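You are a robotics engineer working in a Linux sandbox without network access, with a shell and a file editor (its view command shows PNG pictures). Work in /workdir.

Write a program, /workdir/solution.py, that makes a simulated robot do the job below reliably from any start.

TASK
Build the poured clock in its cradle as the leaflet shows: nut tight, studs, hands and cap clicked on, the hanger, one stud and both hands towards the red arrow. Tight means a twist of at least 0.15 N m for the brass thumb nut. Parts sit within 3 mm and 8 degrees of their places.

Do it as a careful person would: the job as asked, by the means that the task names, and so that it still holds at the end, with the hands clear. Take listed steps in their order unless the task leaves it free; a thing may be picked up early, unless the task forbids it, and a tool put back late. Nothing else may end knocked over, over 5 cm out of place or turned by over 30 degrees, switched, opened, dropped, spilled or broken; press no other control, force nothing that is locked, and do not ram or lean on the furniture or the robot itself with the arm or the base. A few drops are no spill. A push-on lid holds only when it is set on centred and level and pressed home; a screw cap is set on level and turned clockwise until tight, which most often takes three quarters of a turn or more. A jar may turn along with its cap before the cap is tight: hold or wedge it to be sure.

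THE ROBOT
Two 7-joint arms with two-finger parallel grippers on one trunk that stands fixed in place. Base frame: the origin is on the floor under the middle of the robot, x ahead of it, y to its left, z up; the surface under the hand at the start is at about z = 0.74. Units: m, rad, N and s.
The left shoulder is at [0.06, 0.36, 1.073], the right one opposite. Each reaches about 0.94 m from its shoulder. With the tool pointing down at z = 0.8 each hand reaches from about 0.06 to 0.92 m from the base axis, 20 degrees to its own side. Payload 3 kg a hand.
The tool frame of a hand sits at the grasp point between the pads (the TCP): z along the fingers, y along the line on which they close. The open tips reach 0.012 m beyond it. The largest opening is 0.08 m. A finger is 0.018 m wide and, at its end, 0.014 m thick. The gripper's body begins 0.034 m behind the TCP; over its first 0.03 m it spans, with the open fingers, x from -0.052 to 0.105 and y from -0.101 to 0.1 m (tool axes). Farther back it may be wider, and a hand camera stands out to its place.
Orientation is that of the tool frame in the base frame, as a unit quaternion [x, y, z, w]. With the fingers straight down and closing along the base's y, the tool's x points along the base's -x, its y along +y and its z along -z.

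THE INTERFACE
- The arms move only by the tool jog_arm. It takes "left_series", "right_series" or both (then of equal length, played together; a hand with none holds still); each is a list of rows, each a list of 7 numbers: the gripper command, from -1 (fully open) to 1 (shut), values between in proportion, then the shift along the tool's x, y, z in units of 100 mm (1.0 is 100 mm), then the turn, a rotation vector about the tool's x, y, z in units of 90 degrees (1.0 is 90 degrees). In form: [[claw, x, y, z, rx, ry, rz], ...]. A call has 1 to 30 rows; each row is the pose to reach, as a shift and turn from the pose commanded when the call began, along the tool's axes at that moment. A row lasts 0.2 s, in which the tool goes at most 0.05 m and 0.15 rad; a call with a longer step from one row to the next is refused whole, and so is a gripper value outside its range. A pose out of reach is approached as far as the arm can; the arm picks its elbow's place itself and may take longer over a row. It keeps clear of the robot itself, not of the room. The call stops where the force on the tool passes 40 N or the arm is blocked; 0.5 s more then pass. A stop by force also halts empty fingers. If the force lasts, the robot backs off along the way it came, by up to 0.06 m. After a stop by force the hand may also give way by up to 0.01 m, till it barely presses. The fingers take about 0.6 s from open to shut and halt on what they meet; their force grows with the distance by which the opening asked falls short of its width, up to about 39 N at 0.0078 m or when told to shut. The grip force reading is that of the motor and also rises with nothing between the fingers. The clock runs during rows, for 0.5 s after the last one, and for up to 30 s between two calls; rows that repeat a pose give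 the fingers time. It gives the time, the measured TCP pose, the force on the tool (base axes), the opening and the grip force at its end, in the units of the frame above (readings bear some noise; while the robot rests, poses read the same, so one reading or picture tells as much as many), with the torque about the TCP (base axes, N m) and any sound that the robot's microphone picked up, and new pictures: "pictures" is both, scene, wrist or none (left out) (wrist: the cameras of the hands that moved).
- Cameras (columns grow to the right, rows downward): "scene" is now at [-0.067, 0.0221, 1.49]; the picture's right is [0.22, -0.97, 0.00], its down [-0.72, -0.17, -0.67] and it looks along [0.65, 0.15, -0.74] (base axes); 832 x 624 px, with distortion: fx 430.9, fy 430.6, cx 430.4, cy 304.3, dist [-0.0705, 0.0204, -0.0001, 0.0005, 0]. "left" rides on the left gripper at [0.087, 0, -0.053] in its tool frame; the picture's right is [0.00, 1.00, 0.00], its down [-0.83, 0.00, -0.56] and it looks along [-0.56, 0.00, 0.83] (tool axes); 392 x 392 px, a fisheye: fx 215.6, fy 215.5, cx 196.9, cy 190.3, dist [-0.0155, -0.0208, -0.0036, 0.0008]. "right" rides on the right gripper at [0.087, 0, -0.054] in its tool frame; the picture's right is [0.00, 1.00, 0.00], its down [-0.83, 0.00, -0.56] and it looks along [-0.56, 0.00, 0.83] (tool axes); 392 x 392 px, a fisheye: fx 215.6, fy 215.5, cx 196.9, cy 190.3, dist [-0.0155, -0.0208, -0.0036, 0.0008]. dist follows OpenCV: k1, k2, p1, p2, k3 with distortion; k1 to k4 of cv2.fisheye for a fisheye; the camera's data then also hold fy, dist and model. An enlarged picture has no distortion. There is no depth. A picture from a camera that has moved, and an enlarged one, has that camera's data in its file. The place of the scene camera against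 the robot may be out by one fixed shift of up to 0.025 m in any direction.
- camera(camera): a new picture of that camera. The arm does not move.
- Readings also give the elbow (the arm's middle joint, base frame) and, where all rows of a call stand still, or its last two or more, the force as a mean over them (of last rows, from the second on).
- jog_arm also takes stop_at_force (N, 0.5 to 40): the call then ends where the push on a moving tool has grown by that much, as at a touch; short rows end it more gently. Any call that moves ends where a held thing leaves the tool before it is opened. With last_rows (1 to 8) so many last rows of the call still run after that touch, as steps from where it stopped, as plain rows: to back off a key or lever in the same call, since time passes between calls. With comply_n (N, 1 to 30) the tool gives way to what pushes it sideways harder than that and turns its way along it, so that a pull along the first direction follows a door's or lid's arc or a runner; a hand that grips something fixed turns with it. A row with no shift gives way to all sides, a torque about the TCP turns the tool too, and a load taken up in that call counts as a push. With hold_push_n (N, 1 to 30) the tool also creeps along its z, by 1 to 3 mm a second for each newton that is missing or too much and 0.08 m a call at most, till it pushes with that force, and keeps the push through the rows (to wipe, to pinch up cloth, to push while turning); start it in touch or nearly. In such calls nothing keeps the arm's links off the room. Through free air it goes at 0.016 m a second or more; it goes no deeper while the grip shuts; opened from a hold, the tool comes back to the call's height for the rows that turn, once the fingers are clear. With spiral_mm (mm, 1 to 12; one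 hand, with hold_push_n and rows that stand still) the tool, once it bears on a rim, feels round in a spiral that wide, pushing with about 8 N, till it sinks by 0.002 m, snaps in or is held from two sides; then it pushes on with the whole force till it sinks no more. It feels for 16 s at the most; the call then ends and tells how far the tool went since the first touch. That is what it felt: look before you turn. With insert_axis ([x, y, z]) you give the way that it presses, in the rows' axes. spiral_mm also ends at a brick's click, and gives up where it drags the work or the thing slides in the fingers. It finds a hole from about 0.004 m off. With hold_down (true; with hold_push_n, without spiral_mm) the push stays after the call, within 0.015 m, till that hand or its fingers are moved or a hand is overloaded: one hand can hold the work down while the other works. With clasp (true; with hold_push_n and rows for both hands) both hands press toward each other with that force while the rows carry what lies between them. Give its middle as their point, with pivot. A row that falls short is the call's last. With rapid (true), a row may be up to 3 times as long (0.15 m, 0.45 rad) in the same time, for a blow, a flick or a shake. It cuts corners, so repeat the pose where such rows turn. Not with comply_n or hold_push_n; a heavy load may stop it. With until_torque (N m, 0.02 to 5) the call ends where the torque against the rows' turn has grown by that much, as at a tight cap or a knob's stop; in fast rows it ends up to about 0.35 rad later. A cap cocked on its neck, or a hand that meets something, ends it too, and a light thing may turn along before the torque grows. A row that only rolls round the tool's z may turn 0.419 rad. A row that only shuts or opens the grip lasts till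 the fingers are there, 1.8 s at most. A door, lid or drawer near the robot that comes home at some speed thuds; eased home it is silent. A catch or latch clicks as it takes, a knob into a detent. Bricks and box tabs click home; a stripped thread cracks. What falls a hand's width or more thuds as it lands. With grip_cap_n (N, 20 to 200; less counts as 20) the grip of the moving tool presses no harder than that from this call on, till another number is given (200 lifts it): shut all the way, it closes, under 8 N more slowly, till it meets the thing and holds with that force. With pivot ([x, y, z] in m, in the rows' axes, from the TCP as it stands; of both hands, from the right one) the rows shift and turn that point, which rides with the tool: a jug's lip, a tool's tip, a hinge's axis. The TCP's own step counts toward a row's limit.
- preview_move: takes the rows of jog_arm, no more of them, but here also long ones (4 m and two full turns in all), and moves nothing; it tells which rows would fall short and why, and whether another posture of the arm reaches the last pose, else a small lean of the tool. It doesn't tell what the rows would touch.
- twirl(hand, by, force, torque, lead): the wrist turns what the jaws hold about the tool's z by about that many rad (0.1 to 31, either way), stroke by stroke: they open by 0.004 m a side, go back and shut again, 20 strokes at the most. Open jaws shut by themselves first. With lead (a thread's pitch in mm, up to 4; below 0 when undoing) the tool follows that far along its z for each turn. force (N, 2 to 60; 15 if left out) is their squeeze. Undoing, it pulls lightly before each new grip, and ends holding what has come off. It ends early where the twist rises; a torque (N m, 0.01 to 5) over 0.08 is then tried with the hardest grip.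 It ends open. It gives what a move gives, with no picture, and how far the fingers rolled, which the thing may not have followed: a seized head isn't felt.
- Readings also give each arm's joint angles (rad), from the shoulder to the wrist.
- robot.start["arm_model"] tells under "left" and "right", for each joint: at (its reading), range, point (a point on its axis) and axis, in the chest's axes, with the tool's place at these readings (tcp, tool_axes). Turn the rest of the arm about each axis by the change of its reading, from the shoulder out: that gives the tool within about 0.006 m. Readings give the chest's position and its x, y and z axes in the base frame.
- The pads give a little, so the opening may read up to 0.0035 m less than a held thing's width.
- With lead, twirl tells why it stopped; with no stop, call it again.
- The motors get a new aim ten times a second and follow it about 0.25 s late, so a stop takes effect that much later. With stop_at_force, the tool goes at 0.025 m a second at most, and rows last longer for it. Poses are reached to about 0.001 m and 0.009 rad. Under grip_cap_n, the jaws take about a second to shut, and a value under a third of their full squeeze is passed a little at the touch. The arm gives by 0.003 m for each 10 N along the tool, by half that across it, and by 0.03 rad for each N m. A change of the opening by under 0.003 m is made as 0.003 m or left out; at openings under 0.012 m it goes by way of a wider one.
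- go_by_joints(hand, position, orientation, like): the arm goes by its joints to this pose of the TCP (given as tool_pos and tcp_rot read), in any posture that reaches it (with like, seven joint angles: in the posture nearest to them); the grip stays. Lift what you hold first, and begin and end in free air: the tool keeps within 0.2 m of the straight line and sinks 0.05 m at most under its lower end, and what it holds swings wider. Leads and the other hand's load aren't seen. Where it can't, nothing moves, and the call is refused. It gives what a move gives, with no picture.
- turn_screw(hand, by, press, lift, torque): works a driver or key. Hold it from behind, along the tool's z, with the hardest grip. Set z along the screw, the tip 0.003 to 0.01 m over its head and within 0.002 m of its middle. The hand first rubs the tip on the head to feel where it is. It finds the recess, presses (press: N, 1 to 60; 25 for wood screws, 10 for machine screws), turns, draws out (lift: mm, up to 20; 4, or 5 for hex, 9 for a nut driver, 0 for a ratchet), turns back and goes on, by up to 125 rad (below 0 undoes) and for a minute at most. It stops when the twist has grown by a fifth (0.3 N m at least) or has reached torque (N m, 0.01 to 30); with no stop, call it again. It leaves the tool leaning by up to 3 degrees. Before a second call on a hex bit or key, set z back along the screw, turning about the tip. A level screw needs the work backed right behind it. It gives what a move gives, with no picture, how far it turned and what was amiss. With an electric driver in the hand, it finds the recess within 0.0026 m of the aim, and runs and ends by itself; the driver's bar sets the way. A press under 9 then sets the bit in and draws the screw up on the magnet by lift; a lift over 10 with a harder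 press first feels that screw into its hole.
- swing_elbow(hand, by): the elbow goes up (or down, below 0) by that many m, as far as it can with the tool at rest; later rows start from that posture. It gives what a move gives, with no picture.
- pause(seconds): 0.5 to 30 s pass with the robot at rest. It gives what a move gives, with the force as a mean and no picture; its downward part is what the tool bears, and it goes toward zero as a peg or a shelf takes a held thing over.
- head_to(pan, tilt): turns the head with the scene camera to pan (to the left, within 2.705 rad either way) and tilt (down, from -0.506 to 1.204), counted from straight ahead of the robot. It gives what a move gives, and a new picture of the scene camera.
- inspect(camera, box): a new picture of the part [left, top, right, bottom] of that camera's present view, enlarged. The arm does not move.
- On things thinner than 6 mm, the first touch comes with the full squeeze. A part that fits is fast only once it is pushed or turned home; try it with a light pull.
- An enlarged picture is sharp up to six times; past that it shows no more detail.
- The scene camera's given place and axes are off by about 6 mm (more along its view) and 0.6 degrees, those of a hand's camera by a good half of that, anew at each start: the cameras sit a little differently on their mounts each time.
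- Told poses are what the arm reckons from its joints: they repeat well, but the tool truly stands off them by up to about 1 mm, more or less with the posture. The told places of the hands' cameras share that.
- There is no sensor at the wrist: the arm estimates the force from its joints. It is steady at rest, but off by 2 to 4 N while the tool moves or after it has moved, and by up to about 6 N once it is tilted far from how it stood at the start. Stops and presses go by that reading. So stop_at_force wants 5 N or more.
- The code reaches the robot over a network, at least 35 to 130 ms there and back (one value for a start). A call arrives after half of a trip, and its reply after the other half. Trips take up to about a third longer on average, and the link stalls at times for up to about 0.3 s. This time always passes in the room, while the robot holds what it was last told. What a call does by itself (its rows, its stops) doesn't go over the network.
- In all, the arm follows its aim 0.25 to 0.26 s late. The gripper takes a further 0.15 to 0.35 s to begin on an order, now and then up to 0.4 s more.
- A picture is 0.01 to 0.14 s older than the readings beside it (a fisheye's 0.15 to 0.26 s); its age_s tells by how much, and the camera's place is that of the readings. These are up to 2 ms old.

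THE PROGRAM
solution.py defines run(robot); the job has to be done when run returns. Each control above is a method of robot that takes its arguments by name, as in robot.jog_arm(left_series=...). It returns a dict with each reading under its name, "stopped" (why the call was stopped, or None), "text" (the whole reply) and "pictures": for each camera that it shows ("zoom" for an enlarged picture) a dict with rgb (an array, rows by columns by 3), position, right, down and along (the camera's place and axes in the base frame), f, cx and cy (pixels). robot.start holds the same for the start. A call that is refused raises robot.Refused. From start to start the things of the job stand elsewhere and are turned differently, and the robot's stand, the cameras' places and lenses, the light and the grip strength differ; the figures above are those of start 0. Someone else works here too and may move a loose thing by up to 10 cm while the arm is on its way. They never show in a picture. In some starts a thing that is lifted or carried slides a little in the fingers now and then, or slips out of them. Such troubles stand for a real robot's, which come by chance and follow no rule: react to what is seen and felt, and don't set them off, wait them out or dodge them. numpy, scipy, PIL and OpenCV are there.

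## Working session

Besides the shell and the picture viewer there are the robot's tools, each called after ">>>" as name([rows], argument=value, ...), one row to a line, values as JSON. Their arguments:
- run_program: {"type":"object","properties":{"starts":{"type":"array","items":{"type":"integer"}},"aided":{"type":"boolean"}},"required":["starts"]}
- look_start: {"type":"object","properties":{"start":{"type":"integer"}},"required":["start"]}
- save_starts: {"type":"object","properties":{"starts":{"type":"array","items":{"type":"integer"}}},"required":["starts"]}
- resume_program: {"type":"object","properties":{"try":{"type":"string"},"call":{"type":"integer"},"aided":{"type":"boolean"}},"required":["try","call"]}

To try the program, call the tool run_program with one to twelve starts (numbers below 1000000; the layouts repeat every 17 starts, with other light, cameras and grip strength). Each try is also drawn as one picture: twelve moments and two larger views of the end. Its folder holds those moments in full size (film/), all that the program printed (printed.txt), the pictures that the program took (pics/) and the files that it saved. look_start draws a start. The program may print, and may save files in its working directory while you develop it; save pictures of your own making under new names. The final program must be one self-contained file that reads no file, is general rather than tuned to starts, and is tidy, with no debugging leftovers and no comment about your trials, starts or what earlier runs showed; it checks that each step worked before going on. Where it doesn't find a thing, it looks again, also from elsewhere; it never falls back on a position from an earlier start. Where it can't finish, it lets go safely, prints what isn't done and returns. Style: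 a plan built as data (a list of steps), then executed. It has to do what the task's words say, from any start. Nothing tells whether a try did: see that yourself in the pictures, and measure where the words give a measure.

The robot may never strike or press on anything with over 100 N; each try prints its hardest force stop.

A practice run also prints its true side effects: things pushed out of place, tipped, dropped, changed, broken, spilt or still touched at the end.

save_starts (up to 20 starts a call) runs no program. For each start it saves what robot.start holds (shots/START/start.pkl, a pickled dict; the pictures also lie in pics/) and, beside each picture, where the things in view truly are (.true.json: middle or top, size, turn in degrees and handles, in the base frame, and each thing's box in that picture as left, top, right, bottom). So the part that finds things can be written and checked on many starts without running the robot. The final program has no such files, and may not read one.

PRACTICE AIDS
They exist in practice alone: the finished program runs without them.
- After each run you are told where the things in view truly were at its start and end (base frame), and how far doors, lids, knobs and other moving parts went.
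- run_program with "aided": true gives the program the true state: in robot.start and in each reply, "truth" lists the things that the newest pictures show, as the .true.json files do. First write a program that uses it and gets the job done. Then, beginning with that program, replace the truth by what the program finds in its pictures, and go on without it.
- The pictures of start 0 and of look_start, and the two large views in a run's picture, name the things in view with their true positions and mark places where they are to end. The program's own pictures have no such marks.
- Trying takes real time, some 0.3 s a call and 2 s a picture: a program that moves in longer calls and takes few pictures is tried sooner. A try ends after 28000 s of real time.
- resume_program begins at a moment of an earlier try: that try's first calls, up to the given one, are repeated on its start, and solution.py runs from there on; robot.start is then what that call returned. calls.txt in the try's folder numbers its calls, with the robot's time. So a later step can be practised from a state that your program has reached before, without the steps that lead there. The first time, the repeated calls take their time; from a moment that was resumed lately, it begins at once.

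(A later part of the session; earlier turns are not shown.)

```bash
cd /workdir; wc -l src/*; cat src/g_job.py
```

```text
  118 src/a_base.py
  169 src/b_vision.py
  156 src/c_parts.py
  293 src/d_arm.py
  190 src/e_survey.py
  122 src/f_plan.py
  859 src/g_job.py
 1907 total


# ---------------------------------------------------------------- the job

POST_TOP, FACE_TOP, PIN_TIP = 46 * MM, 52 * MM, 77 * MM
ALL_LEANS = np.arange(-180, 180, 5) * DEG
RIM_HEADINGS = (np.array(sorted(range(-50, 51, 5), key=abs)) - 70) * DEG  # of the left fingers at the face's rim
LAYINGS = [(18, 25, 25), (21, 27, 13)]  # the face's slope, its height (mm), and how far askew of the posts it may be
CREEP = 0.6 * DEG  # the face turns about this far clockwise while the nut is tightened and the studs are pressed
ATTEMPTS = 10

Step = namedtuple("Step", "text action seats")


class Seat:
    """A part's place in the clock, from sizes in mm above the table.

    Until it is fastened the part rests proud of it. It comes down by the lead from where it first meets the shaft
    or the hole, and stays higher by the miss if it is not in line. The camera aims by the landmark.
    """

    def __init__(self, kind, height, proud, lead, miss, landmark, radius=0.0, hour=0):
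        self.kind, self.part = kind, PARTS[kind]
        self.pose = flat((0, 0, 0), -hour * 30 * DEG) @ Pose([radius * MM, 0, height * MM])
        self.proud, self.lead, self.miss = MM * np.array([proud, lead, miss])
        self.landmark = placed(landmark, Pose(-height * MM * UP))


def near_misses(twists=(0,)):
    """Small shifts and turns with which to feel for a hole, the likeliest first."""
    grid = sorted(product(range(-4, 5), range(-2, 3), twists), key=lambda miss: norm(np.multiply(miss, (1, 1.4, 1.3))))
    return [flat((1.1 * MM * x, 1.1 * MM * y, 0), 0.7 * DEG * twist) for x, y, twist in grid[:31 * len(twists)]]


def nearly(part, rests):
    """Poses from which a part that is let go drops into one of these."""
    return [pose @ Pose(part.middle, turn(y=tip * DEG) @ turn(z=half)) @ Pose(-part.middle) + 2 * MM * UP
            for pose, tip, half in product(rests, (0, 15, -15), (0, np.pi))]


def rim_grasp(arm, contact, heading, slope, opening):
    """A tool whose fingers point along the heading and down the slope, the lower pad's rear edge at the contact."""
    side = np.sign(arm.shoulder[1])
    rot = turn(z=heading + side * 90 * DEG) @ turn(x=side * (slope - 90 * DEG)) @ DOWN
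    return Pose(contact + rot @ [0, -side * opening / 2, 6 * MM], rot)


def lever_path(arm, underside, heading):
    """Tool poses and openings that slide under the rim of the face, lever it up, and then lift it pinched."""
    ahead, pivot = level(heading), underside + 55 * MM * level(heading)

    def at(lift, slope, opening):
        return rim_grasp(arm, pivot + 0.13 * (np.sin(lift) * UP - np.cos(lift) * ahead), heading, slope, opening)

    under = [(at(0, 39 * DEG, WIDEST) + (-3 * MM * UP - back * ahead), WIDEST) for back in np.linspace(0.04, 0, 11)]
    lever = [(at(8 * DEG * share, (39 + 2 * share) * DEG, opening), opening)
             for share, opening in np.linspace((0, WIDEST), (1, 0.021), 13)]
    pinched = [(at(lift, slope, (6 * MM + 18 * MM * np.sin(slope - lift)) / np.cos(slope - lift)), 0.0)
               for lift, slope in np.linspace((8, 41), (23, 23), 13)[1:] * DEG]
    return under, lever, pinched


def pinch(arm):
    """How the face sits in a tool that has levered it up."""
    return Pose([0, 0, 69 * MM], turn(x=np.sign(arm.shoulder[1]) * 90 * DEG)) @ Pose(-PARTS["face"].middle)


def laying_path(arm, start, underside):
    """Tool poses and openings that let the face down from the pinch onto its support, and draw back."""
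    heading, first_slope = bearing(start.rot[:, 2]), np.arcsin(-start.rot[2, 2])
    first = start([0, np.sign(arm.shoulder[1]) * 3 * MM, -6 * MM])
    last = np.r_[first[:2], underside - 4 * MM] - 4 * MM * level(heading)
    path = []
    for share in np.linspace(0, 1, 21)[1:]:
        opening, slope = min(WIDEST, 0.008 + 0.094 * share), first_slope + 20 * DEG * max(0, share - 0.4) / 0.6
        tool = rim_grasp(arm, first + (last - first) * share, heading, slope, opening)
        path.append((tool + max(0, start(BODY)[:, 2].min() - tool(BODY)[:, 2].min()) * UP, opening))
    return path + [(path[-1][0] + -back * level(heading), WIDEST) for back in np.linspace(0, 0.04, 9)[1:]]


class Observer:
    """What is known of the bench and the clock, and the ways of finding it out."""

    def __init__(self, robot):
        self.rig = Rig(robot)
        self.arms = self.rig.arms
        self.head = self.clock = self.stand = None  # the stand is where the face was taken from
        self.perches = {}  # where each clock hand was first measured
        self.terrain = Terrain(np.full(BENCH.shape[:2], TABLE + PIN_TIP))
        self.skew = 0.0  # the turn of the face against the arrow
        self.fitted, self.tried = [], []  # the seats that are done, and where parts were sought in vain
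        self.attempt = 0

    def get_ready(self):
        for arm in self.arms:
            arm.park(self.terrain, WIDEST)
            arm.calibrate()
        self.head = Head(self.rig)
        self.survey_bench()

    def park(self, keep=None):
        for arm in self.arms:
            if arm is not keep and not arm.is_parked:
                arm.park(self.terrain)

    def has(self, kind):
        return any(seat.kind == kind for seat in self.fitted)

    def target(self, seat):
        return self.clock @ flat((0, 0, 0), self.skew if seat.kind == "stud" else 0) @ seat.pose

    # ------------------------------------------------------------ from afar

    def survey_bench(self):
        """Looks over the bench with the arms out of the way, and measures the cradle anew if it has moved."""
        for _ in range(4):
            self.park()
            self.head.refresh()
            self.map_bench()
            kind = "face" if self.has("face") else "cradle"
            seen = self.head.survey.things[kind][:1]
            if self.clock and seen and self.is_where_it_was(kind, seen[0]):
                return
            self.measure_clock(kind, seen)
        raise Trouble("the cradle does not stay in one place")

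    def is_where_it_was(self, kind, seen):
        middle, known = PARTS[kind].middle, self.clock + (POST_TOP * UP if kind == "face" else 0)
        turned = kind == "cradle" and abs(wrap(seen.yaw - known.yaw)) > 5 * DEG
        return off_ray(self.head.camera.at, seen(middle), known(middle)) < 5 * MM and not turned

    def measure_clock(self, kind, seen):
        """Measures the cradle, which is found by the face once that covers it."""
        rough = (seen or self.search_bench(kind))[0]
        if kind == "cradle":
            self.clock = None
            found = self.measure(kind, rough, 20)
        else:
            shape, rough = BASE + placed(PARTS["face"].shape, Pose(POST_TOP * UP)), flat([*rough.at[:2], TABLE])
            views = self.examine(rough(drum(150, 18)), 20)
            found = likeliest(views, shape, [guess(pose, (10, 10, 2), (0.1, 0.1, 5)) for pose in spun(rough)])
            if found.support < 0.6:
                raise Trouble("the cradle is not to be made out")
        self.clock = flat(found.pose.at, found.pose.yaw)
        if seen:
            self.head.learn(kind, seen[0], self.clock + (POST_TOP * UP if kind == "face" else 0))

    def loose(self, survey, kind):
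        """The things of a kind that a survey shows apart from the clock: strays on the face first, then the nearest."""
        if sum(seat.kind == kind for seat in self.fitted) == (len(STUD_HOLES) if kind == "stud" else 1):
            return []
        things = survey.things[kind] + (survey.things["nut"] if kind == "stud" and self.has("nut") else [])
        taken = [self.clock(PARTS["cradle"].middle)] if self.clock and kind == "cap" else []
        if kind in ("stud", "nut"):
            taken = [self.target(seat)([0, 0, 30 * MM if seat.kind == "movement" else 4 * MM]) for seat in self.fitted]
        things = [pose for pose in things
                  if all(off_ray(survey.eye, pose(PARTS[kind].middle), point) > 16 * MM for point in taken)]
        return sorted(things, key=lambda pose: (pose.at[2] < TABLE + POST_TOP, norm(pose.at[:2])))

    def map_bench(self, without=None):
        """Makes the terrain from the survey and the clock, leaving out the thing that is about to be taken."""
        survey, solids = self.head.survey, []
        for kind, part in PARTS.items():
            things = self.loose(survey, kind)
            if kind == "cradle" and self.clock:
                things, solids = [self.clock], [self.clock(solid) for solid in NEST]
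            if without and without[0] == kind:
                things = [pose for pose in things if off_ray(survey.eye, pose.at, without[1].at) > part.size + 4 * MM]
            things += [self.target(seat) for seat in self.fitted if seat.kind == kind]
            solids += [pose(solid) for pose in things for _, solid in part.shape]
        solids += [self.stand(drum(52, 0))] if self.stand else []
        solids += [perch(solid) for perch in self.perches.values() for solid in PERCH if perch not in (without or ())]
        self.terrain = Terrain(survey.ground, solids)

    # ------------------------------------------------------------ from close by

    def stations(self, arm, point, height):
        """Two poses from which the hand's camera has a point in view, from other sides at each attempt."""
        azimuth = bearing(point - arm.shoulder)
        heading = azimuth + (0, 50, -50)[self.attempt % 3] * DEG
        poses = []
        for offset in np.array([(0.06, -0.03, height + 0.03), (0, 0.03, height)]):
            for back, rise in sorted(product(np.arange(0, 0.3, 0.01), (0, 0.02, 0.04, 0.07)), key=sum):
                place = flat(point, heading)(offset) + rise * UP + back * (0.15 * UP - level(azimuth))
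                lean = np.clip(4 * (back - offset[0]), 0, 20 * DEG)
                pose = Pose(place, turn(*level(azimuth - 90 * DEG) * lean) @ attitude(heading))
                if arm.stretch(pose) < FULL_STRETCH - 0.01 and arm.clear(pose, self.terrain):
                    break
            poses.append(pose)
        return poses

    def nearest_arm(self, point):
        return min((arm for arm in self.arms if not arm.load), key=lambda arm: norm(point - arm.shoulder))

    def examine(self, points, margin, arm=None):
        """Two views of these points by a hand's camera."""
        middle = (points.min(0) + points.max(0)) / 2
        arm = arm or self.nearest_arm(middle)
        self.park(keep=arm)
        views = []
        for pose in self.stations(arm, middle, 0.04 + 0.35 * np.ptp(points, axis=0).max()):
            arm.travel(pose, self.terrain, WIDEST)
            views.append(arm.look(points, margin))
        return views

    def measure(self, kind, rough, doubt, arm=None):
        views = self.examine(rough(points_of(PARTS[kind].shape)), 2.2 * doubt + 4, arm)
        found = identify(kind, views, rough, doubt)
        studs = [self.target(seat).at for seat in self.fitted if seat.kind == "stud"]
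        if found.support < 0.6 or any(norm(found.pose(PARTS[kind].middle) - stud) < 8 * MM for stud in studs):
            raise Trouble(f"the {kind} is not where it was seen")
        return found

    def search_bench(self, kind):
        """Looks for a kind of thing with the hands' cameras, from places all over the bench."""
        for distance, side in product((0.55, 0.72), (-0.2, 0.2, -0.45, 0.45)):
            spot = np.array([distance, side, TABLE])
            arm = self.nearest_arm(spot)
            self.park(keep=arm)
            above = Pose(spot + 0.2 * UP, attitude(bearing(spot - arm.shoulder)))
            arm.travel(arm.drawn_in(above), self.terrain, WIDEST)
            things = self.loose(Survey([arm.look(spot[None], 250)]), kind)
            if things:
                return things
        raise Trouble(f"no {kind} is to be found")

    def failures_at(self, pose):
        return sum(norm(pose.at - spot) < 15 * MM for spot in self.tried)

    def forget(self, pose):
        self.tried = [spot for spot in self.tried if norm(pose.at - spot) > 25 * MM]

    def find(self, kind):
        """Measures a loose thing of this kind and takes it off the terrain."""
        self.survey_bench()
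        seen = self.loose(self.head.survey, kind)
        rough = min(seen or self.search_bench(kind), key=self.failures_at)
        doubt = 10 if self.failures_at(rough) else 7
        self.tried.append(rough.at)
        found = self.measure(kind, rough, doubt)
        if seen:
            self.head.learn(kind, rough, found.pose)
        if kind.endswith("hand") and norm(found.pose.at - self.perches.get(kind, found.pose).at) < 6 * MM:
            self.perches[kind] = found.pose
        self.map_bench(without=(kind, found.pose))
        return found

    def sight(self, arm, hover, shape, estimate, opening=None):
        """Locates a thing under a tool pose, first with the hand turned aside, and ends in that pose.

        A camera tells best what is to its left and right, so the thing's height is left open in each view.
        For a view that fails, there is one from another side.
        """
        pivot, way = Pose(estimate.pose.at), (-1) ** self.attempt * DEG
        turned = [pivot @ flat(12 * MM * UP, yaw * way) @ pivot.inverse @ hover for yaw in (80, -80, 55, -55, 30, -30)]
        crowding = crowding_costs(self.terrain, turned, finger_points(0, opening or arm.reading("grip_width")))
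        aside = (pose for pose, cost in zip(turned, crowding) if cost + arm.strain(pose) < 3 and arm.reaches(pose))
        from_above = hover.rot[2, 0] > np.sin(40 * DEG)
        stations = [*islice(aside, 0 if from_above else 1), hover]
        wanted = len(stations)
        for pose in chain(stations, islice(aside, 2)):
            arm.travel(pose, self.terrain, opening)
            seen = self.spot(arm, shape, widened(estimate, (0.1, 0.1, 0.8)))
            estimate, wanted = seen or estimate, wanted - bool(seen)
            if not wanted:
                if pose is not hover:
                    arm.travel(hover, self.terrain, opening)
                return estimate.pose
        return None

    def spot(self, arm, shape, estimate):
        """Improves an estimate, and that of the held part, from where the hand is. None if the view does not tell."""
        held = placed(PARTS[arm.load].shape, arm.pose @ arm.hold) if arm.load else []
        view = arm.look(points_of(held + placed(shape, estimate.pose)), 8)
        if arm.load:
            self.check_load(arm)
            if view.is_dazzled(PARTS[arm.load].shape, arm.pose @ arm.hold) or not self.see_load(arm, view):
                return None
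            view.blank([arm.pose(solid) for solid in arm.carried()])
        seen = observe(view, shape, estimate)
        is_clear = seen.support > (0.52 if arm.load else 0.45) and not view.is_dazzled(shape, estimate.pose)
        return seen if is_clear else None
< truncated lines 292-573 >
...raise Trouble("there is no way to lift the face")
        self.stand = flat(face.at, heading)
        self.park(keep=arm)
        arm.travel(under[0][0], Terrain(self.terrain.heights, [face(points_of(PARTS["face"].shape))]), WIDEST)
        seen = observe(self.head.look(face(drum(110, 0))), PARTS["face"].shape, guess(face, (3, 3, 0.1), 0.1))
        if seen.support < 0.4 or norm(seen.pose.at - face.at) > 4 * MM:
            raise Trouble("the face has moved")
        arm.follow(*zip(*under), stop_at_force=8)
        arm.follow(*zip(*lever), touching=True)
        arm.grip(0, touching=True)
        arm.follow(*zip(*pinched), touching=True)
        arm.load, arm.hold = "face", pinch(arm)
        arm.move(arm.aim + 0.05 * UP, step=0.01)
        self.check_load(arm)

    def release_over(self, arm, support):
        """Where to loosen the pinch over a support: the place of the face's middle, with the tool's orientation."""
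        for (slope, height, askew), heading in product(LAYINGS, np.sign(arm.shoulder[1]) * RIM_HEADINGS):
            release = Pose(support.at + height * MM * UP, rim_grasp(arm, support.at, heading, slope * DEG, 0).rot)
            tool = release @ Pose(-pinch(arm)(PARTS["face"].middle))
            if (abs(wrap(heading - support.yaw, 90 * DEG)) < askew * DEG
                    and self.is_passable(arm, laying_path(arm, tool, support.at[2]))):
                return release
        raise Trouble("there is no way to lay the face down")

    def hold_face(self, arm, release):
        """Brings the face to this release pose, as the head camera sees it."""
        part = PARTS["face"]
        arm.travel(release @ Pose(-arm.hold(part.middle)), self.terrain)
        for _ in range(2):
            self.check_load(arm)
            held, doubt = arm.pose @ arm.hold, np.kron(np.eye(2), arm.pose.rot)
            first = Estimate(held, doubt @ guess(None, (4, 0.3, 4), (2, 0.5, 2)).cov @ doubt.T, 0)
            seen = observe(self.head.look(held(drum(110, 0))), part.shape, first)
            if seen.support < 0.4:
                raise Trouble("the face has shifted in the fingers")
            arm.hold = arm.pose.inverse @ seen.pose
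            arm.move(release @ Pose(-arm.hold(part.middle)), step=0.01)

    def lay_face(self, arm, release, support):
        """Lowers the face to the release pose, feeling for the shaft, and lets it down from there."""
        for miss in near_misses()[:15]:
            goal = release @ Pose(-arm.hold(PARTS["face"].middle)) + 2 * miss.at
            arm.move(goal + 17 * MM * UP, step=0.01)
            if arm.lower(goal, slow=17 * MM) < 3 * MM:
                break
            arm.rise(5 * MM)
        else:
            raise Trouble("the face does not go over the shaft")
        arm.load = None
        arm.follow(*zip(*laying_path(arm, goal, support.at[2])), touching=True)
        arm.move(arm.aim + (0.08 * UP - 0.02 * level(bearing(goal.rot[:, 2]))), step=0.02)

    # ------------------------------------------------------------ getting out of trouble

    def set_aside(self, arm):
        """Puts down what a hand holds, in the rest that is easiest, or else askew so that it drops flat."""
        if arm.load == "face":
            release = self.release_over(arm, self.stand)
            with suppress(Trouble):
                self.hold_face(arm, release + 0.02 * UP)
            self.lay_face(arm, release, self.stand)
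            return
        upright, lying = self.stopovers(PARTS[arm.load])
        tools = [goal @ arm.hold.inverse for goal in upright + lying * PARTS[arm.load].rolls]
        tools += [goal @ Pose(TIP * UP, DOWN @ turn(x=30 * DEG)) for goal in upright]
        tool = min(tools, key=lambda tool: posture_cost(arm, tool))
        arm.travel(tool + 0.05 * UP, self.terrain)
        arm.lower(tool + -MM * UP, slow=0.05)
        self.let_go(arm)

    def recover(self, for_good=False):
        """Takes the hands out of the way. A held part gets a second chance and is then put down."""
        for arm in self.arms:
            if arm.load and arm.reading("grip_width") > MM:
                arm.rise(0.03)
                self.setbacks += 1
                if for_good or self.setbacks > 1 or arm.load == "face" or not arm.grips(arm.load):
                    self.set_aside(arm)
            elif arm.load or not arm.is_parked:
                self.let_go(arm)
        self.park()


class Job(Handler):
    """The actions that the plan is made of. Each checks its result and raises Trouble if that is wrong."""

    def carry_out(self, step):
        """Tells whether a step could be done, in several attempts if need be."""
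        self.begun, self.jammed, self.rig.snapped = None, False, False
        for attempt in range(ATTEMPTS):
            self.attempt = attempt
            try:
                if attempt:
                    self.recover()
                step.action(self, *(seat for seat in step.seats if seat not in self.fitted))
            except TROUBLES as trouble:
                print(f"{step.text}: {trouble}")
            else:
                self.fitted += [self.begun] if self.begun else []
                return True
        return False

    def finish(self):
        """Leaves both hands empty and clear of the bench."""
        for _ in range(3):
            with suppress(*TROUBLES):
                self.recover(for_good=True)
                return

    # ------------------------------------------------------------ movement and face

    def fit_movement(self, seat):
        """Sets the movement into the nest. Its shaft is the middle of the clock from then on."""
        arm, target = self.seat_part(seat)
        self.clock += target.at - self.target(seat).at
        if arm.load:
            self.let_go(arm)
        found = self.measure(seat.kind, self.target(seat), 3, arm)
        if not self.is_seated(seat, found.pose, self.target(seat)) or found.pose.tilt > 2.5 * DEG:
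            raise Trouble("the movement is not down in the nest with its hanger to the arrow")
        self.clock = flat([*found.pose.at[:2], self.clock.at[2]], self.clock.yaw)

    def fit_face(self, seat):
        """Carries the face from its stand onto the posts, turned as it comes."""
        if not self.begun:
            face = self.find("face").pose
            arm, self.stand = self.nearest_arm(face.at), flat(face.at)
            self.map_bench(without=("face", face))
            release = self.release_over(arm, self.target(seat))
            self.lift_face(arm, self.stand)
            self.hold_face(arm, release + 0.02 * UP)
            self.check_cradle(arm)
            self.lay_face(arm, release, self.target(seat))
            self.begun = seat
        self.map_bench()
        found = self.measure("face", self.target(seat), 3)
        shift = (found.pose.at - self.clock.at) * [1, 1, 0]  # little can be real, as long as the face lies flat
        if norm(shift) > 10 * MM or found.pose.tilt > 2 * DEG or found.pose.at[2] > self.target(seat).at[2] + 4 * MM:
            raise Trouble("the face does not lie flat round the shaft")
        self.clock += shift / 2

    def align_face(self, arm):
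        """Turns the loose face with both fingertips until a stud hole is towards the arrow."""
        for tolerance in np.linspace(0.8, 2.3, 6) * DEG:
            face = self.read_skew(arm)
            if abs(self.skew - CREEP) < tolerance:
                return
            swing = -1.05 * (self.skew - CREEP)
            touch = Pose(face.at + (6 * MM + TIP) * UP, attitude(bearing(face.at - arm.shoulder) - swing / 2))
            arm.travel(touch + 0.025 * UP, self.terrain, 0.07)
            arm.lower(touch + -3 * MM * UP, slow=7 * MM)
            start = arm.pose + -1.5 * MM * UP
            arm.follow([start] + arm.line(start, Pose(start.at, turn(z=swing) @ start.rot), 8 * MM), touching=True)
            arm.rise(0.03)
        raise Trouble("the face does not turn")

    # ------------------------------------------------------------ the nut

    def screw(self, arm, torques, way=1):
        """Gives the nut a turn, clockwise or back, for each of the torques. Returns what stopped it, if anything.

        A stop counts when the next turn, if there is one, ends at once too.
        """
        if arm.load:
            middle, arm.load = arm.pose(arm.hold.at), None
            arm.grip(PARTS["nut"].width + GAP, touching=True)
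        else:
            middle = self.locate_nut(arm).pose.at
            tool = Pose(middle + (TIP + 0.025) * UP, attitude(bearing(middle - arm.shoulder)))
            arm.travel(tool, self.terrain, PARTS["nut"].width + GAP)
        stops = 0
        for torque in torques:
            place = Pose([*middle[:2], self.clock.at[2] + FACE_TOP + TIP + 3.3 * MM], attitude(arm.aim.yaw + np.pi))
            if arm.lower(place) > 2 * MM:
                raise Trouble("something is in the way at the nut")
            grip = {"force": 60, "torque": torque} if torque else {"force": 20 if way > 0 else 60}
            reply = self.rig.call("twirl", hand=arm.side, by=way * 6.3, lead=way * 0.75, **grip)
            arm.take_measured()
            arm.opening = arm.reading("grip_width")
            stops = stops + 1 if reply["stopped"] and (not stops or reply["fingers rolled"] < 1) else 0
            if stops == 2:
                break
        self.let_go(arm)
        return reply["stopped"] if stops == min(2, len(torques)) else ""

    def fit_nut(self, seat):
        """Runs the nut most of the way down, sets the face straight, and tightens the nut."""
        arm, _ = self.seat_part(seat)
        if arm.load:
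            self.screw(arm, [None] * 4)
        else:
            self.screw(arm, [None], way=-1)
        self.align_face(arm)
        if "twist" not in self.screw(arm, [0.25] * 7 + [0.2] * 3):
            self.jammed = "come off" in self.screw(arm, [None], way=-1)
            raise Trouble("the nut does not take the thread this way up" if self.jammed else "the nut is not tight")
        if self.locate_nut(arm).pose.at[2] > self.target(seat).at[2] + 2 * MM:
            raise Trouble("the nut is not down on the face")
        self.read_skew(arm)
        if abs(self.skew) > (2.7 + 0.5 * self.attempt) * DEG:
            raise Trouble("the face has turned away from the arrow")

    # ------------------------------------------------------------ studs, hands and cap

    def pressing_poses(self, seat, target):
        """Tool poses that put a fingertip on a part, and the opening for them.

        The clock would tip under a push on a stud alone, so the other finger bears on the face beyond the shaft.
        """
        top = target.at + (seat.proud + seat.part.height) * UP
        if seat.kind != "stud":
            return [tips_on(*choice) for choice in product(spun(Pose(top)), TIP_LEANS)], 0.01 * (seat.kind != "cap")
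        frame = flat(top, target.yaw) @ Pose(rot=turn(y=-3 * DEG))
        return [tips_on(frame @ Pose(rot=turn(z=side * 90 * DEG)), lean, -side * 47 * MM)
                for side, lean in product((1, -1), TIP_LEANS)], WIDEST

    def press(self, arm, touch, stride):
        """Pushes down from a touch, harder with each stride, until the part snaps or the arm's limit is reached.

        The wrist gives under the load. It is turned back each time, or the push would shift to one finger.
        """
        rest_force = arm.force
        if not arm.load and arm.lower(touch + -3 * MM * UP, slow=7 * MM) > 6 * MM:
            raise Trouble("the part stands too high")
        push = arm.aim
        while not self.rig.snapped and push.at[2] > touch.at[2] - 0.045:
            shift = np.r_[0.12 * MM * (arm.force - rest_force)[:2], -stride]
            push = Pose(push.at + shift, touch.rot @ arm.pose.rot.T @ push.rot)
            if arm.move(push, touching=True)["stopped"]:
                break
        arm.move(Pose(arm.pose.at - 1.5 * MM * UP, touch.rot), touching=True)  # eases off, without a pull

    def click_on(self, *seats):
        """Puts a part into one of the seats and presses it until it is heard to snap in.

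        A clock hand is first pressed while it is still held, since it may turn a little under a fingertip.
        """
        arm, target = self.seat_part(*seats)
        if arm.load:
            if self.begun.part.sides:
                self.press(arm, arm.aim, 2.5 * MM)
            self.let_go(arm)
        poses, opening = self.pressing_poses(self.begun, target)
        arm, touch = best_pose(self.arms, self.terrain, poses, finger_points(opening, opening) - [0, 0, 0.01])
        if not touch:
            raise Trouble(f"no finger gets onto the {self.begun.kind}")
        self.park(keep=arm)
        strides = [2.5 * MM, 6 * MM, 10 * MM]
        while True:
            arm.travel(touch + 0.03 * UP, self.terrain, max(opening, 0.03))
            seen = self.glance(arm, self.begun, target)
            if self.rig.snapped:
                return
            if not strides:
                self.jammed = True
                raise Trouble(f"the {self.begun.kind} does not click")
            arm.grip(opening)
            self.press(arm, touch + (seen.at - target.at) * [1, 1, 0], strides.pop(0))
            arm.rise(0.03)


def shaft_above(height):
    return [(cue, drum(radius, max(low, height), high)) for cue, radius, low, high
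            in (("brass", 3.95, 52, 60.7), (None, 2.6, 61, 67.5), ("brass", 1.4, 67.5, 76.8)) if high > height]


NUT_TOP = [("brass", drum(11.1, 61))]
YELLOW_ON = placed(PARTS["yellow hand"].shape, Pose(63.2 * MM * UP))
WHITE_ON = placed(PARTS["white hand"].shape, Pose(69 * MM * UP))
STUD_HOLES = [Seat("stud", 52, 1.3, 4.2, 4.2, [("hole", drum(2.5, 52))], HOLE_CIRCLE, hour) for hour in (12, 3, 6, 9)]

PLAN = [
    Step("look over the bench", Job.get_ready, []),
    Step("movement into the nest, hanger to the arrow", Job.fit_movement, [Seat("movement", 30, 0, 9, 6, POSTS)]),
    Step("face over the shaft", Job.fit_face, [Seat("face", 46, 0, 34, 0, [])]),
    Step("nut tight, a stud hole to the arrow", Job.fit_nut, [Seat("nut", 52, 5.2, 20, 4, shaft_above(52))]),
    *(Step(f"{nth} stud clicked in", Job.click_on, STUD_HOLES) for nth in ("first", "second", "third", "fourth")),
    Step("yellow hand clicked on, to the arrow", Job.click_on,
         [Seat("yellow hand", 63.2, 1.5, 12.5, 3.4, NUT_TOP + shaft_above(61))]),
    Step("white hand clicked on, to the arrow", Job.click_on,
         [Seat("white hand", 69, 1.5, 6.5, 6, NUT_TOP + YELLOW_ON + shaft_above(67.2))]),
    Step("cap clicked on", Job.click_on, [Seat("cap", 73, 1.5, 3.5, 3, WHITE_ON + shaft_above(73))]),
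]


def run(robot):
    """Carries out the plan, as far as that can be done."""
    job = Job(robot)
    for index, step in enumerate(PLAN):
        if not job.carry_out(step):
            print("Not done: " + "; ".join(step.text for step in PLAN[index:]))
            break
    else:
        print("The clock is built.")
    job.finish()
```

```bash
cd /workdir; cat src/f_plan.py; cat dev/mk; cat dev/lg
```

```text
# ---------------------------------------------------------------- choosing arm and grasp

GAP = 10 * MM  # by how much the fingers open wider than a part
TIP_LEANS = np.array([0, 10, -10, 20, -20]) * DEG
Route = namedtuple("Route", "cost arm hold pick place")  # hold: the part in the tool's frame; then two tool poses


def spun(pose, count=24):
    return [pose @ flat((0, 0, 0), yaw) for yaw in np.arange(count) * 2 * np.pi / count]


def alike(part, pose):
    """The poses in which a part is the same as in this one."""
    return [pose] if part.sides else spun(pose)


def tips_on(frame, lean, across=0.0):
    """A leaning tool whose fingertips touch the origin of a frame, this far across from their middle."""
    rot = frame.rot @ attitude(0, lean)
    return Pose(frame.at - rot @ [8 * MM * np.sign(lean), across, TIP], rot)


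def holds(part, rot):
    """The places between the pads for a part that is turned like this, each with its cost."""
    line = np.linspace(-0.5, 0.5, 29)[:, None] * part.height * rot[:, 2]
    for middle in block(range(-8, 9, 2), [0], np.arange(4, 14, 0.7)):
        x, _, z = (middle + line).T
        inside = np.min([9 * MM - abs(x), z + 6 * MM, TIP - z], axis=0)
        hold = Pose(middle - rot @ part.middle, rot)
        lowest = hold.inverse(block([-9, 9], [0], [TIP / MM]))[:, 2].min()
        if np.mean(inside > 0) * part.height > 2.5 * MM and lowest >= part.keep_off:
            yield 4 * (1 - np.clip(inside / (2 * MM), 0, 1).mean()) ** 2 + (middle[0] / (11 * MM)) ** 2, hold


def posture_cost(arm, tool):
    """Low for a tool that points down, within easy reach, with its camera towards the robot and above the work."""
    tilt, roll = np.arccos(np.clip(-tool.rot[2, 2], -1, 1)), abs(tool.rot[2, 1])
    if tilt > 73 * DEG or roll > 0.6 or tool.rot[2, 0] < -np.sin(48 * DEG):
        return np.inf
    twist = wrap(bearing(tool.rot[:, 1]) - 90 * DEG - bearing(tool.at - arm.shoulder))
    return arm.strain(tool) + (tilt / (32 * DEG)) ** 2 + (roll / 0.35) ** 2 + (twist / np.pi) ** 2


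def crowding_costs(terrain, tools, fingers):
    """For each tool pose: 0 with plenty of room round the fingers, infinite if the hand would touch something."""
    tips, body = (np.array([tool(points) for tool in tools]) for points in (fingers, BODY))
    room = {margin: terrain.clearance(tips, margin) / MM for margin in (0, 2, 5, 9)}
    costs = 4 * (room[2] < 0.5) + (room[5] < 0.5) + 0.3 * (room[9] < 0.5) + 0.3 * np.clip(2 - room[2], 0, 1.5)
    return np.where((room[0] < 0.5) | (terrain.clearance(body, 10) < 0), np.inf, costs)


def first_reached(arm, costs, tools):
    """The cheapest of these tool poses that the arm really reaches, with its cost."""
    for index in np.argsort(costs):
        if np.isfinite(costs[index]) and arm.reaches(tools[index]):
            return costs[index], tools[index]
    return np.inf, None


def best_pose(arms, terrain, tools, fingers):
    """The arm and the one of these tool poses that suit best. The pose is None if no arm gets to any."""
    crowding = crowding_costs(terrain, tools, fingers)
    choices = [(*first_reached(arm, crowding + [posture_cost(arm, tool) for tool in tools], tools), arm)
               for arm in arms]
    _, tool, arm = min(choices, key=lambda choice: choice[0])
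    return arm, tool


def pinches(body):
    """Tool poses that pinch a small body anywhere from above, each with its cost and the width that it spans."""
    for frame in spun(Pose(body.mean(0)), 36):
        x, y, z = frame.inverse(body).T
        for offset in np.arange(x.min() + 2 * MM, x.max() - MM, 2 * MM):
            core, near, wide = (abs(x - offset) < reach * MM for reach in (5, 9, 11))
            width, taper = np.ptp(y[near]), np.ptp(y[wide]) - np.ptp(y[core])
            bottom = max(z.min(), z[core].min() - 2 * MM)
            for lean, lift in product(TIP_LEANS, (0, 2 * MM, 5.5 * MM)):
                rise, rot = lift + 9 * MM * abs(np.sin(lean)), frame.rot @ attitude(0, lean)
                missed = rise / (z[core].max() - bottom)
                if missed < 0.55 and width < WIDEST - GAP:
                    tips = frame([offset, y[near].min() + width / 2, bottom + rise + 0.7 * MM])
                    cost = (offset / 0.02) ** 2 + (width / 0.04) ** 2 + taper / (2 * MM) + 4 * missed
                    yield cost, Pose(tips - TIP * rot[:, 2], rot), width


def plan_pinch(arms, terrain, body, jitter):
    """An arm, a tool pose and an opening to take a thing anyhow. The jitter varies the choice between tries."""
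    options = []
    for cost, tool, width in pinches(body):
        opening = width + 0.8 * GAP
        cost += crowding_costs(terrain, [tool], finger_points(width, opening))[0] + jitter * np.random.random()
        options += [(cost + posture_cost(arm, tool), arm, tool, opening) for arm in arms if np.isfinite(cost)]
    for _, arm, tool, opening in sorted(options, key=lambda option: option[0]):
        if arm.reaches(tool):
            return arm, tool, opening
    raise Trouble("there is no room for the fingers")


def plan_route(arms, terrain, part, starts, goals, leans):
    """The best way to take a part from one of the starts to one of the goals in one go, or None."""
    fingers, options = finger_points(part.width, part.width + GAP), []
    for arm, lean, side in product(arms, leans, spun(Pose(), part.sides or 1)):
        rot = attitude(0, lean).T @ side.rot
        grasp = Pose(TIP * UP, rot).inverse
        ends = [[(cost, pose) for pose in poses if np.isfinite(cost := posture_cost(arm, pose @ grasp))]
                for poses in (starts, goals)]
        if all(ends):
            least = sum(min(cost for cost, _ in end) for end in ends)
            options += [(least + cost, cost, arm, hold, ends) for cost, hold in holds(part, rot)]
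    best = Route(np.inf, None, None, None, None)
    for least, hold_cost, arm, hold, ends in sorted(options, key=lambda option: option[0]):
        if least >= best.cost:
            break
        tools = [[pose @ hold.inverse for _, pose in end] for end in ends]
        costs = [crowding_costs(terrain, poses, fingers) + [cost for cost, _ in end] for poses, end in zip(tools, ends)]
        if hold_cost + costs[0].min() + costs[1].min() < best.cost:
            (pick_cost, pick), (place_cost, place) = (first_reached(arm, *end) for end in zip(costs, tools))
            route = Route(hold_cost + pick_cost + place_cost, arm, hold, pick, place)
            best = min(best, route, key=lambda route: route.cost)
    return best if best.arm else None
#!/bin/bash
# mk [final] | mk LAST ATTEMPTS [RUN FIRST]
cd /workdir
if [ "$1" = final ]; then cat src/[a-z]_*.py > solution.py; exit; fi
{ cat src/[a-z]_*.py dev/hook.py; echo "LAST=${1:-99}; ATTEMPTS=${2:-ATTEMPTS}; RESUME='$3'; FIRST=${4:-0}; SAVE=${SAVE:-1}"; [ -n "$EXTRA" ] && cat $EXTRA; } > solution.py
python3 -m py_compile solution.py && rm -rf __pycache__
[ -n "$3" ] && grep "=== step $4 " runs/$3/log.txt
exit 0
#!/bin/bash
# lg RUN [FIRSTSTEP [LASTSTEP]] : compact log
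d=$(ls -d /workdir/runs/*$1* | tail -1)
sed -n "/=== step ${2:-[0-9]*} /,/=== step $((${3:-98}+1)) /p" $d/log.txt | grep -v "s travel\|s rise\|s grip\|s let_go\|s park\|s press${X:+\|$X}" | sed 's/stopped in row [0-9]* ([a-z]* hand): the force on the tool changed.*/TOUCH/; s/  */ /g; s/\[ /[/g; s/-0\b/0/g; s/\. /,/g; s/\.\]/]/g; s/identify<measure/ident/; s/check_load/load/; s/ tilt / t/; s/ yaw / y/' | cut -c1-${W:-150}
```

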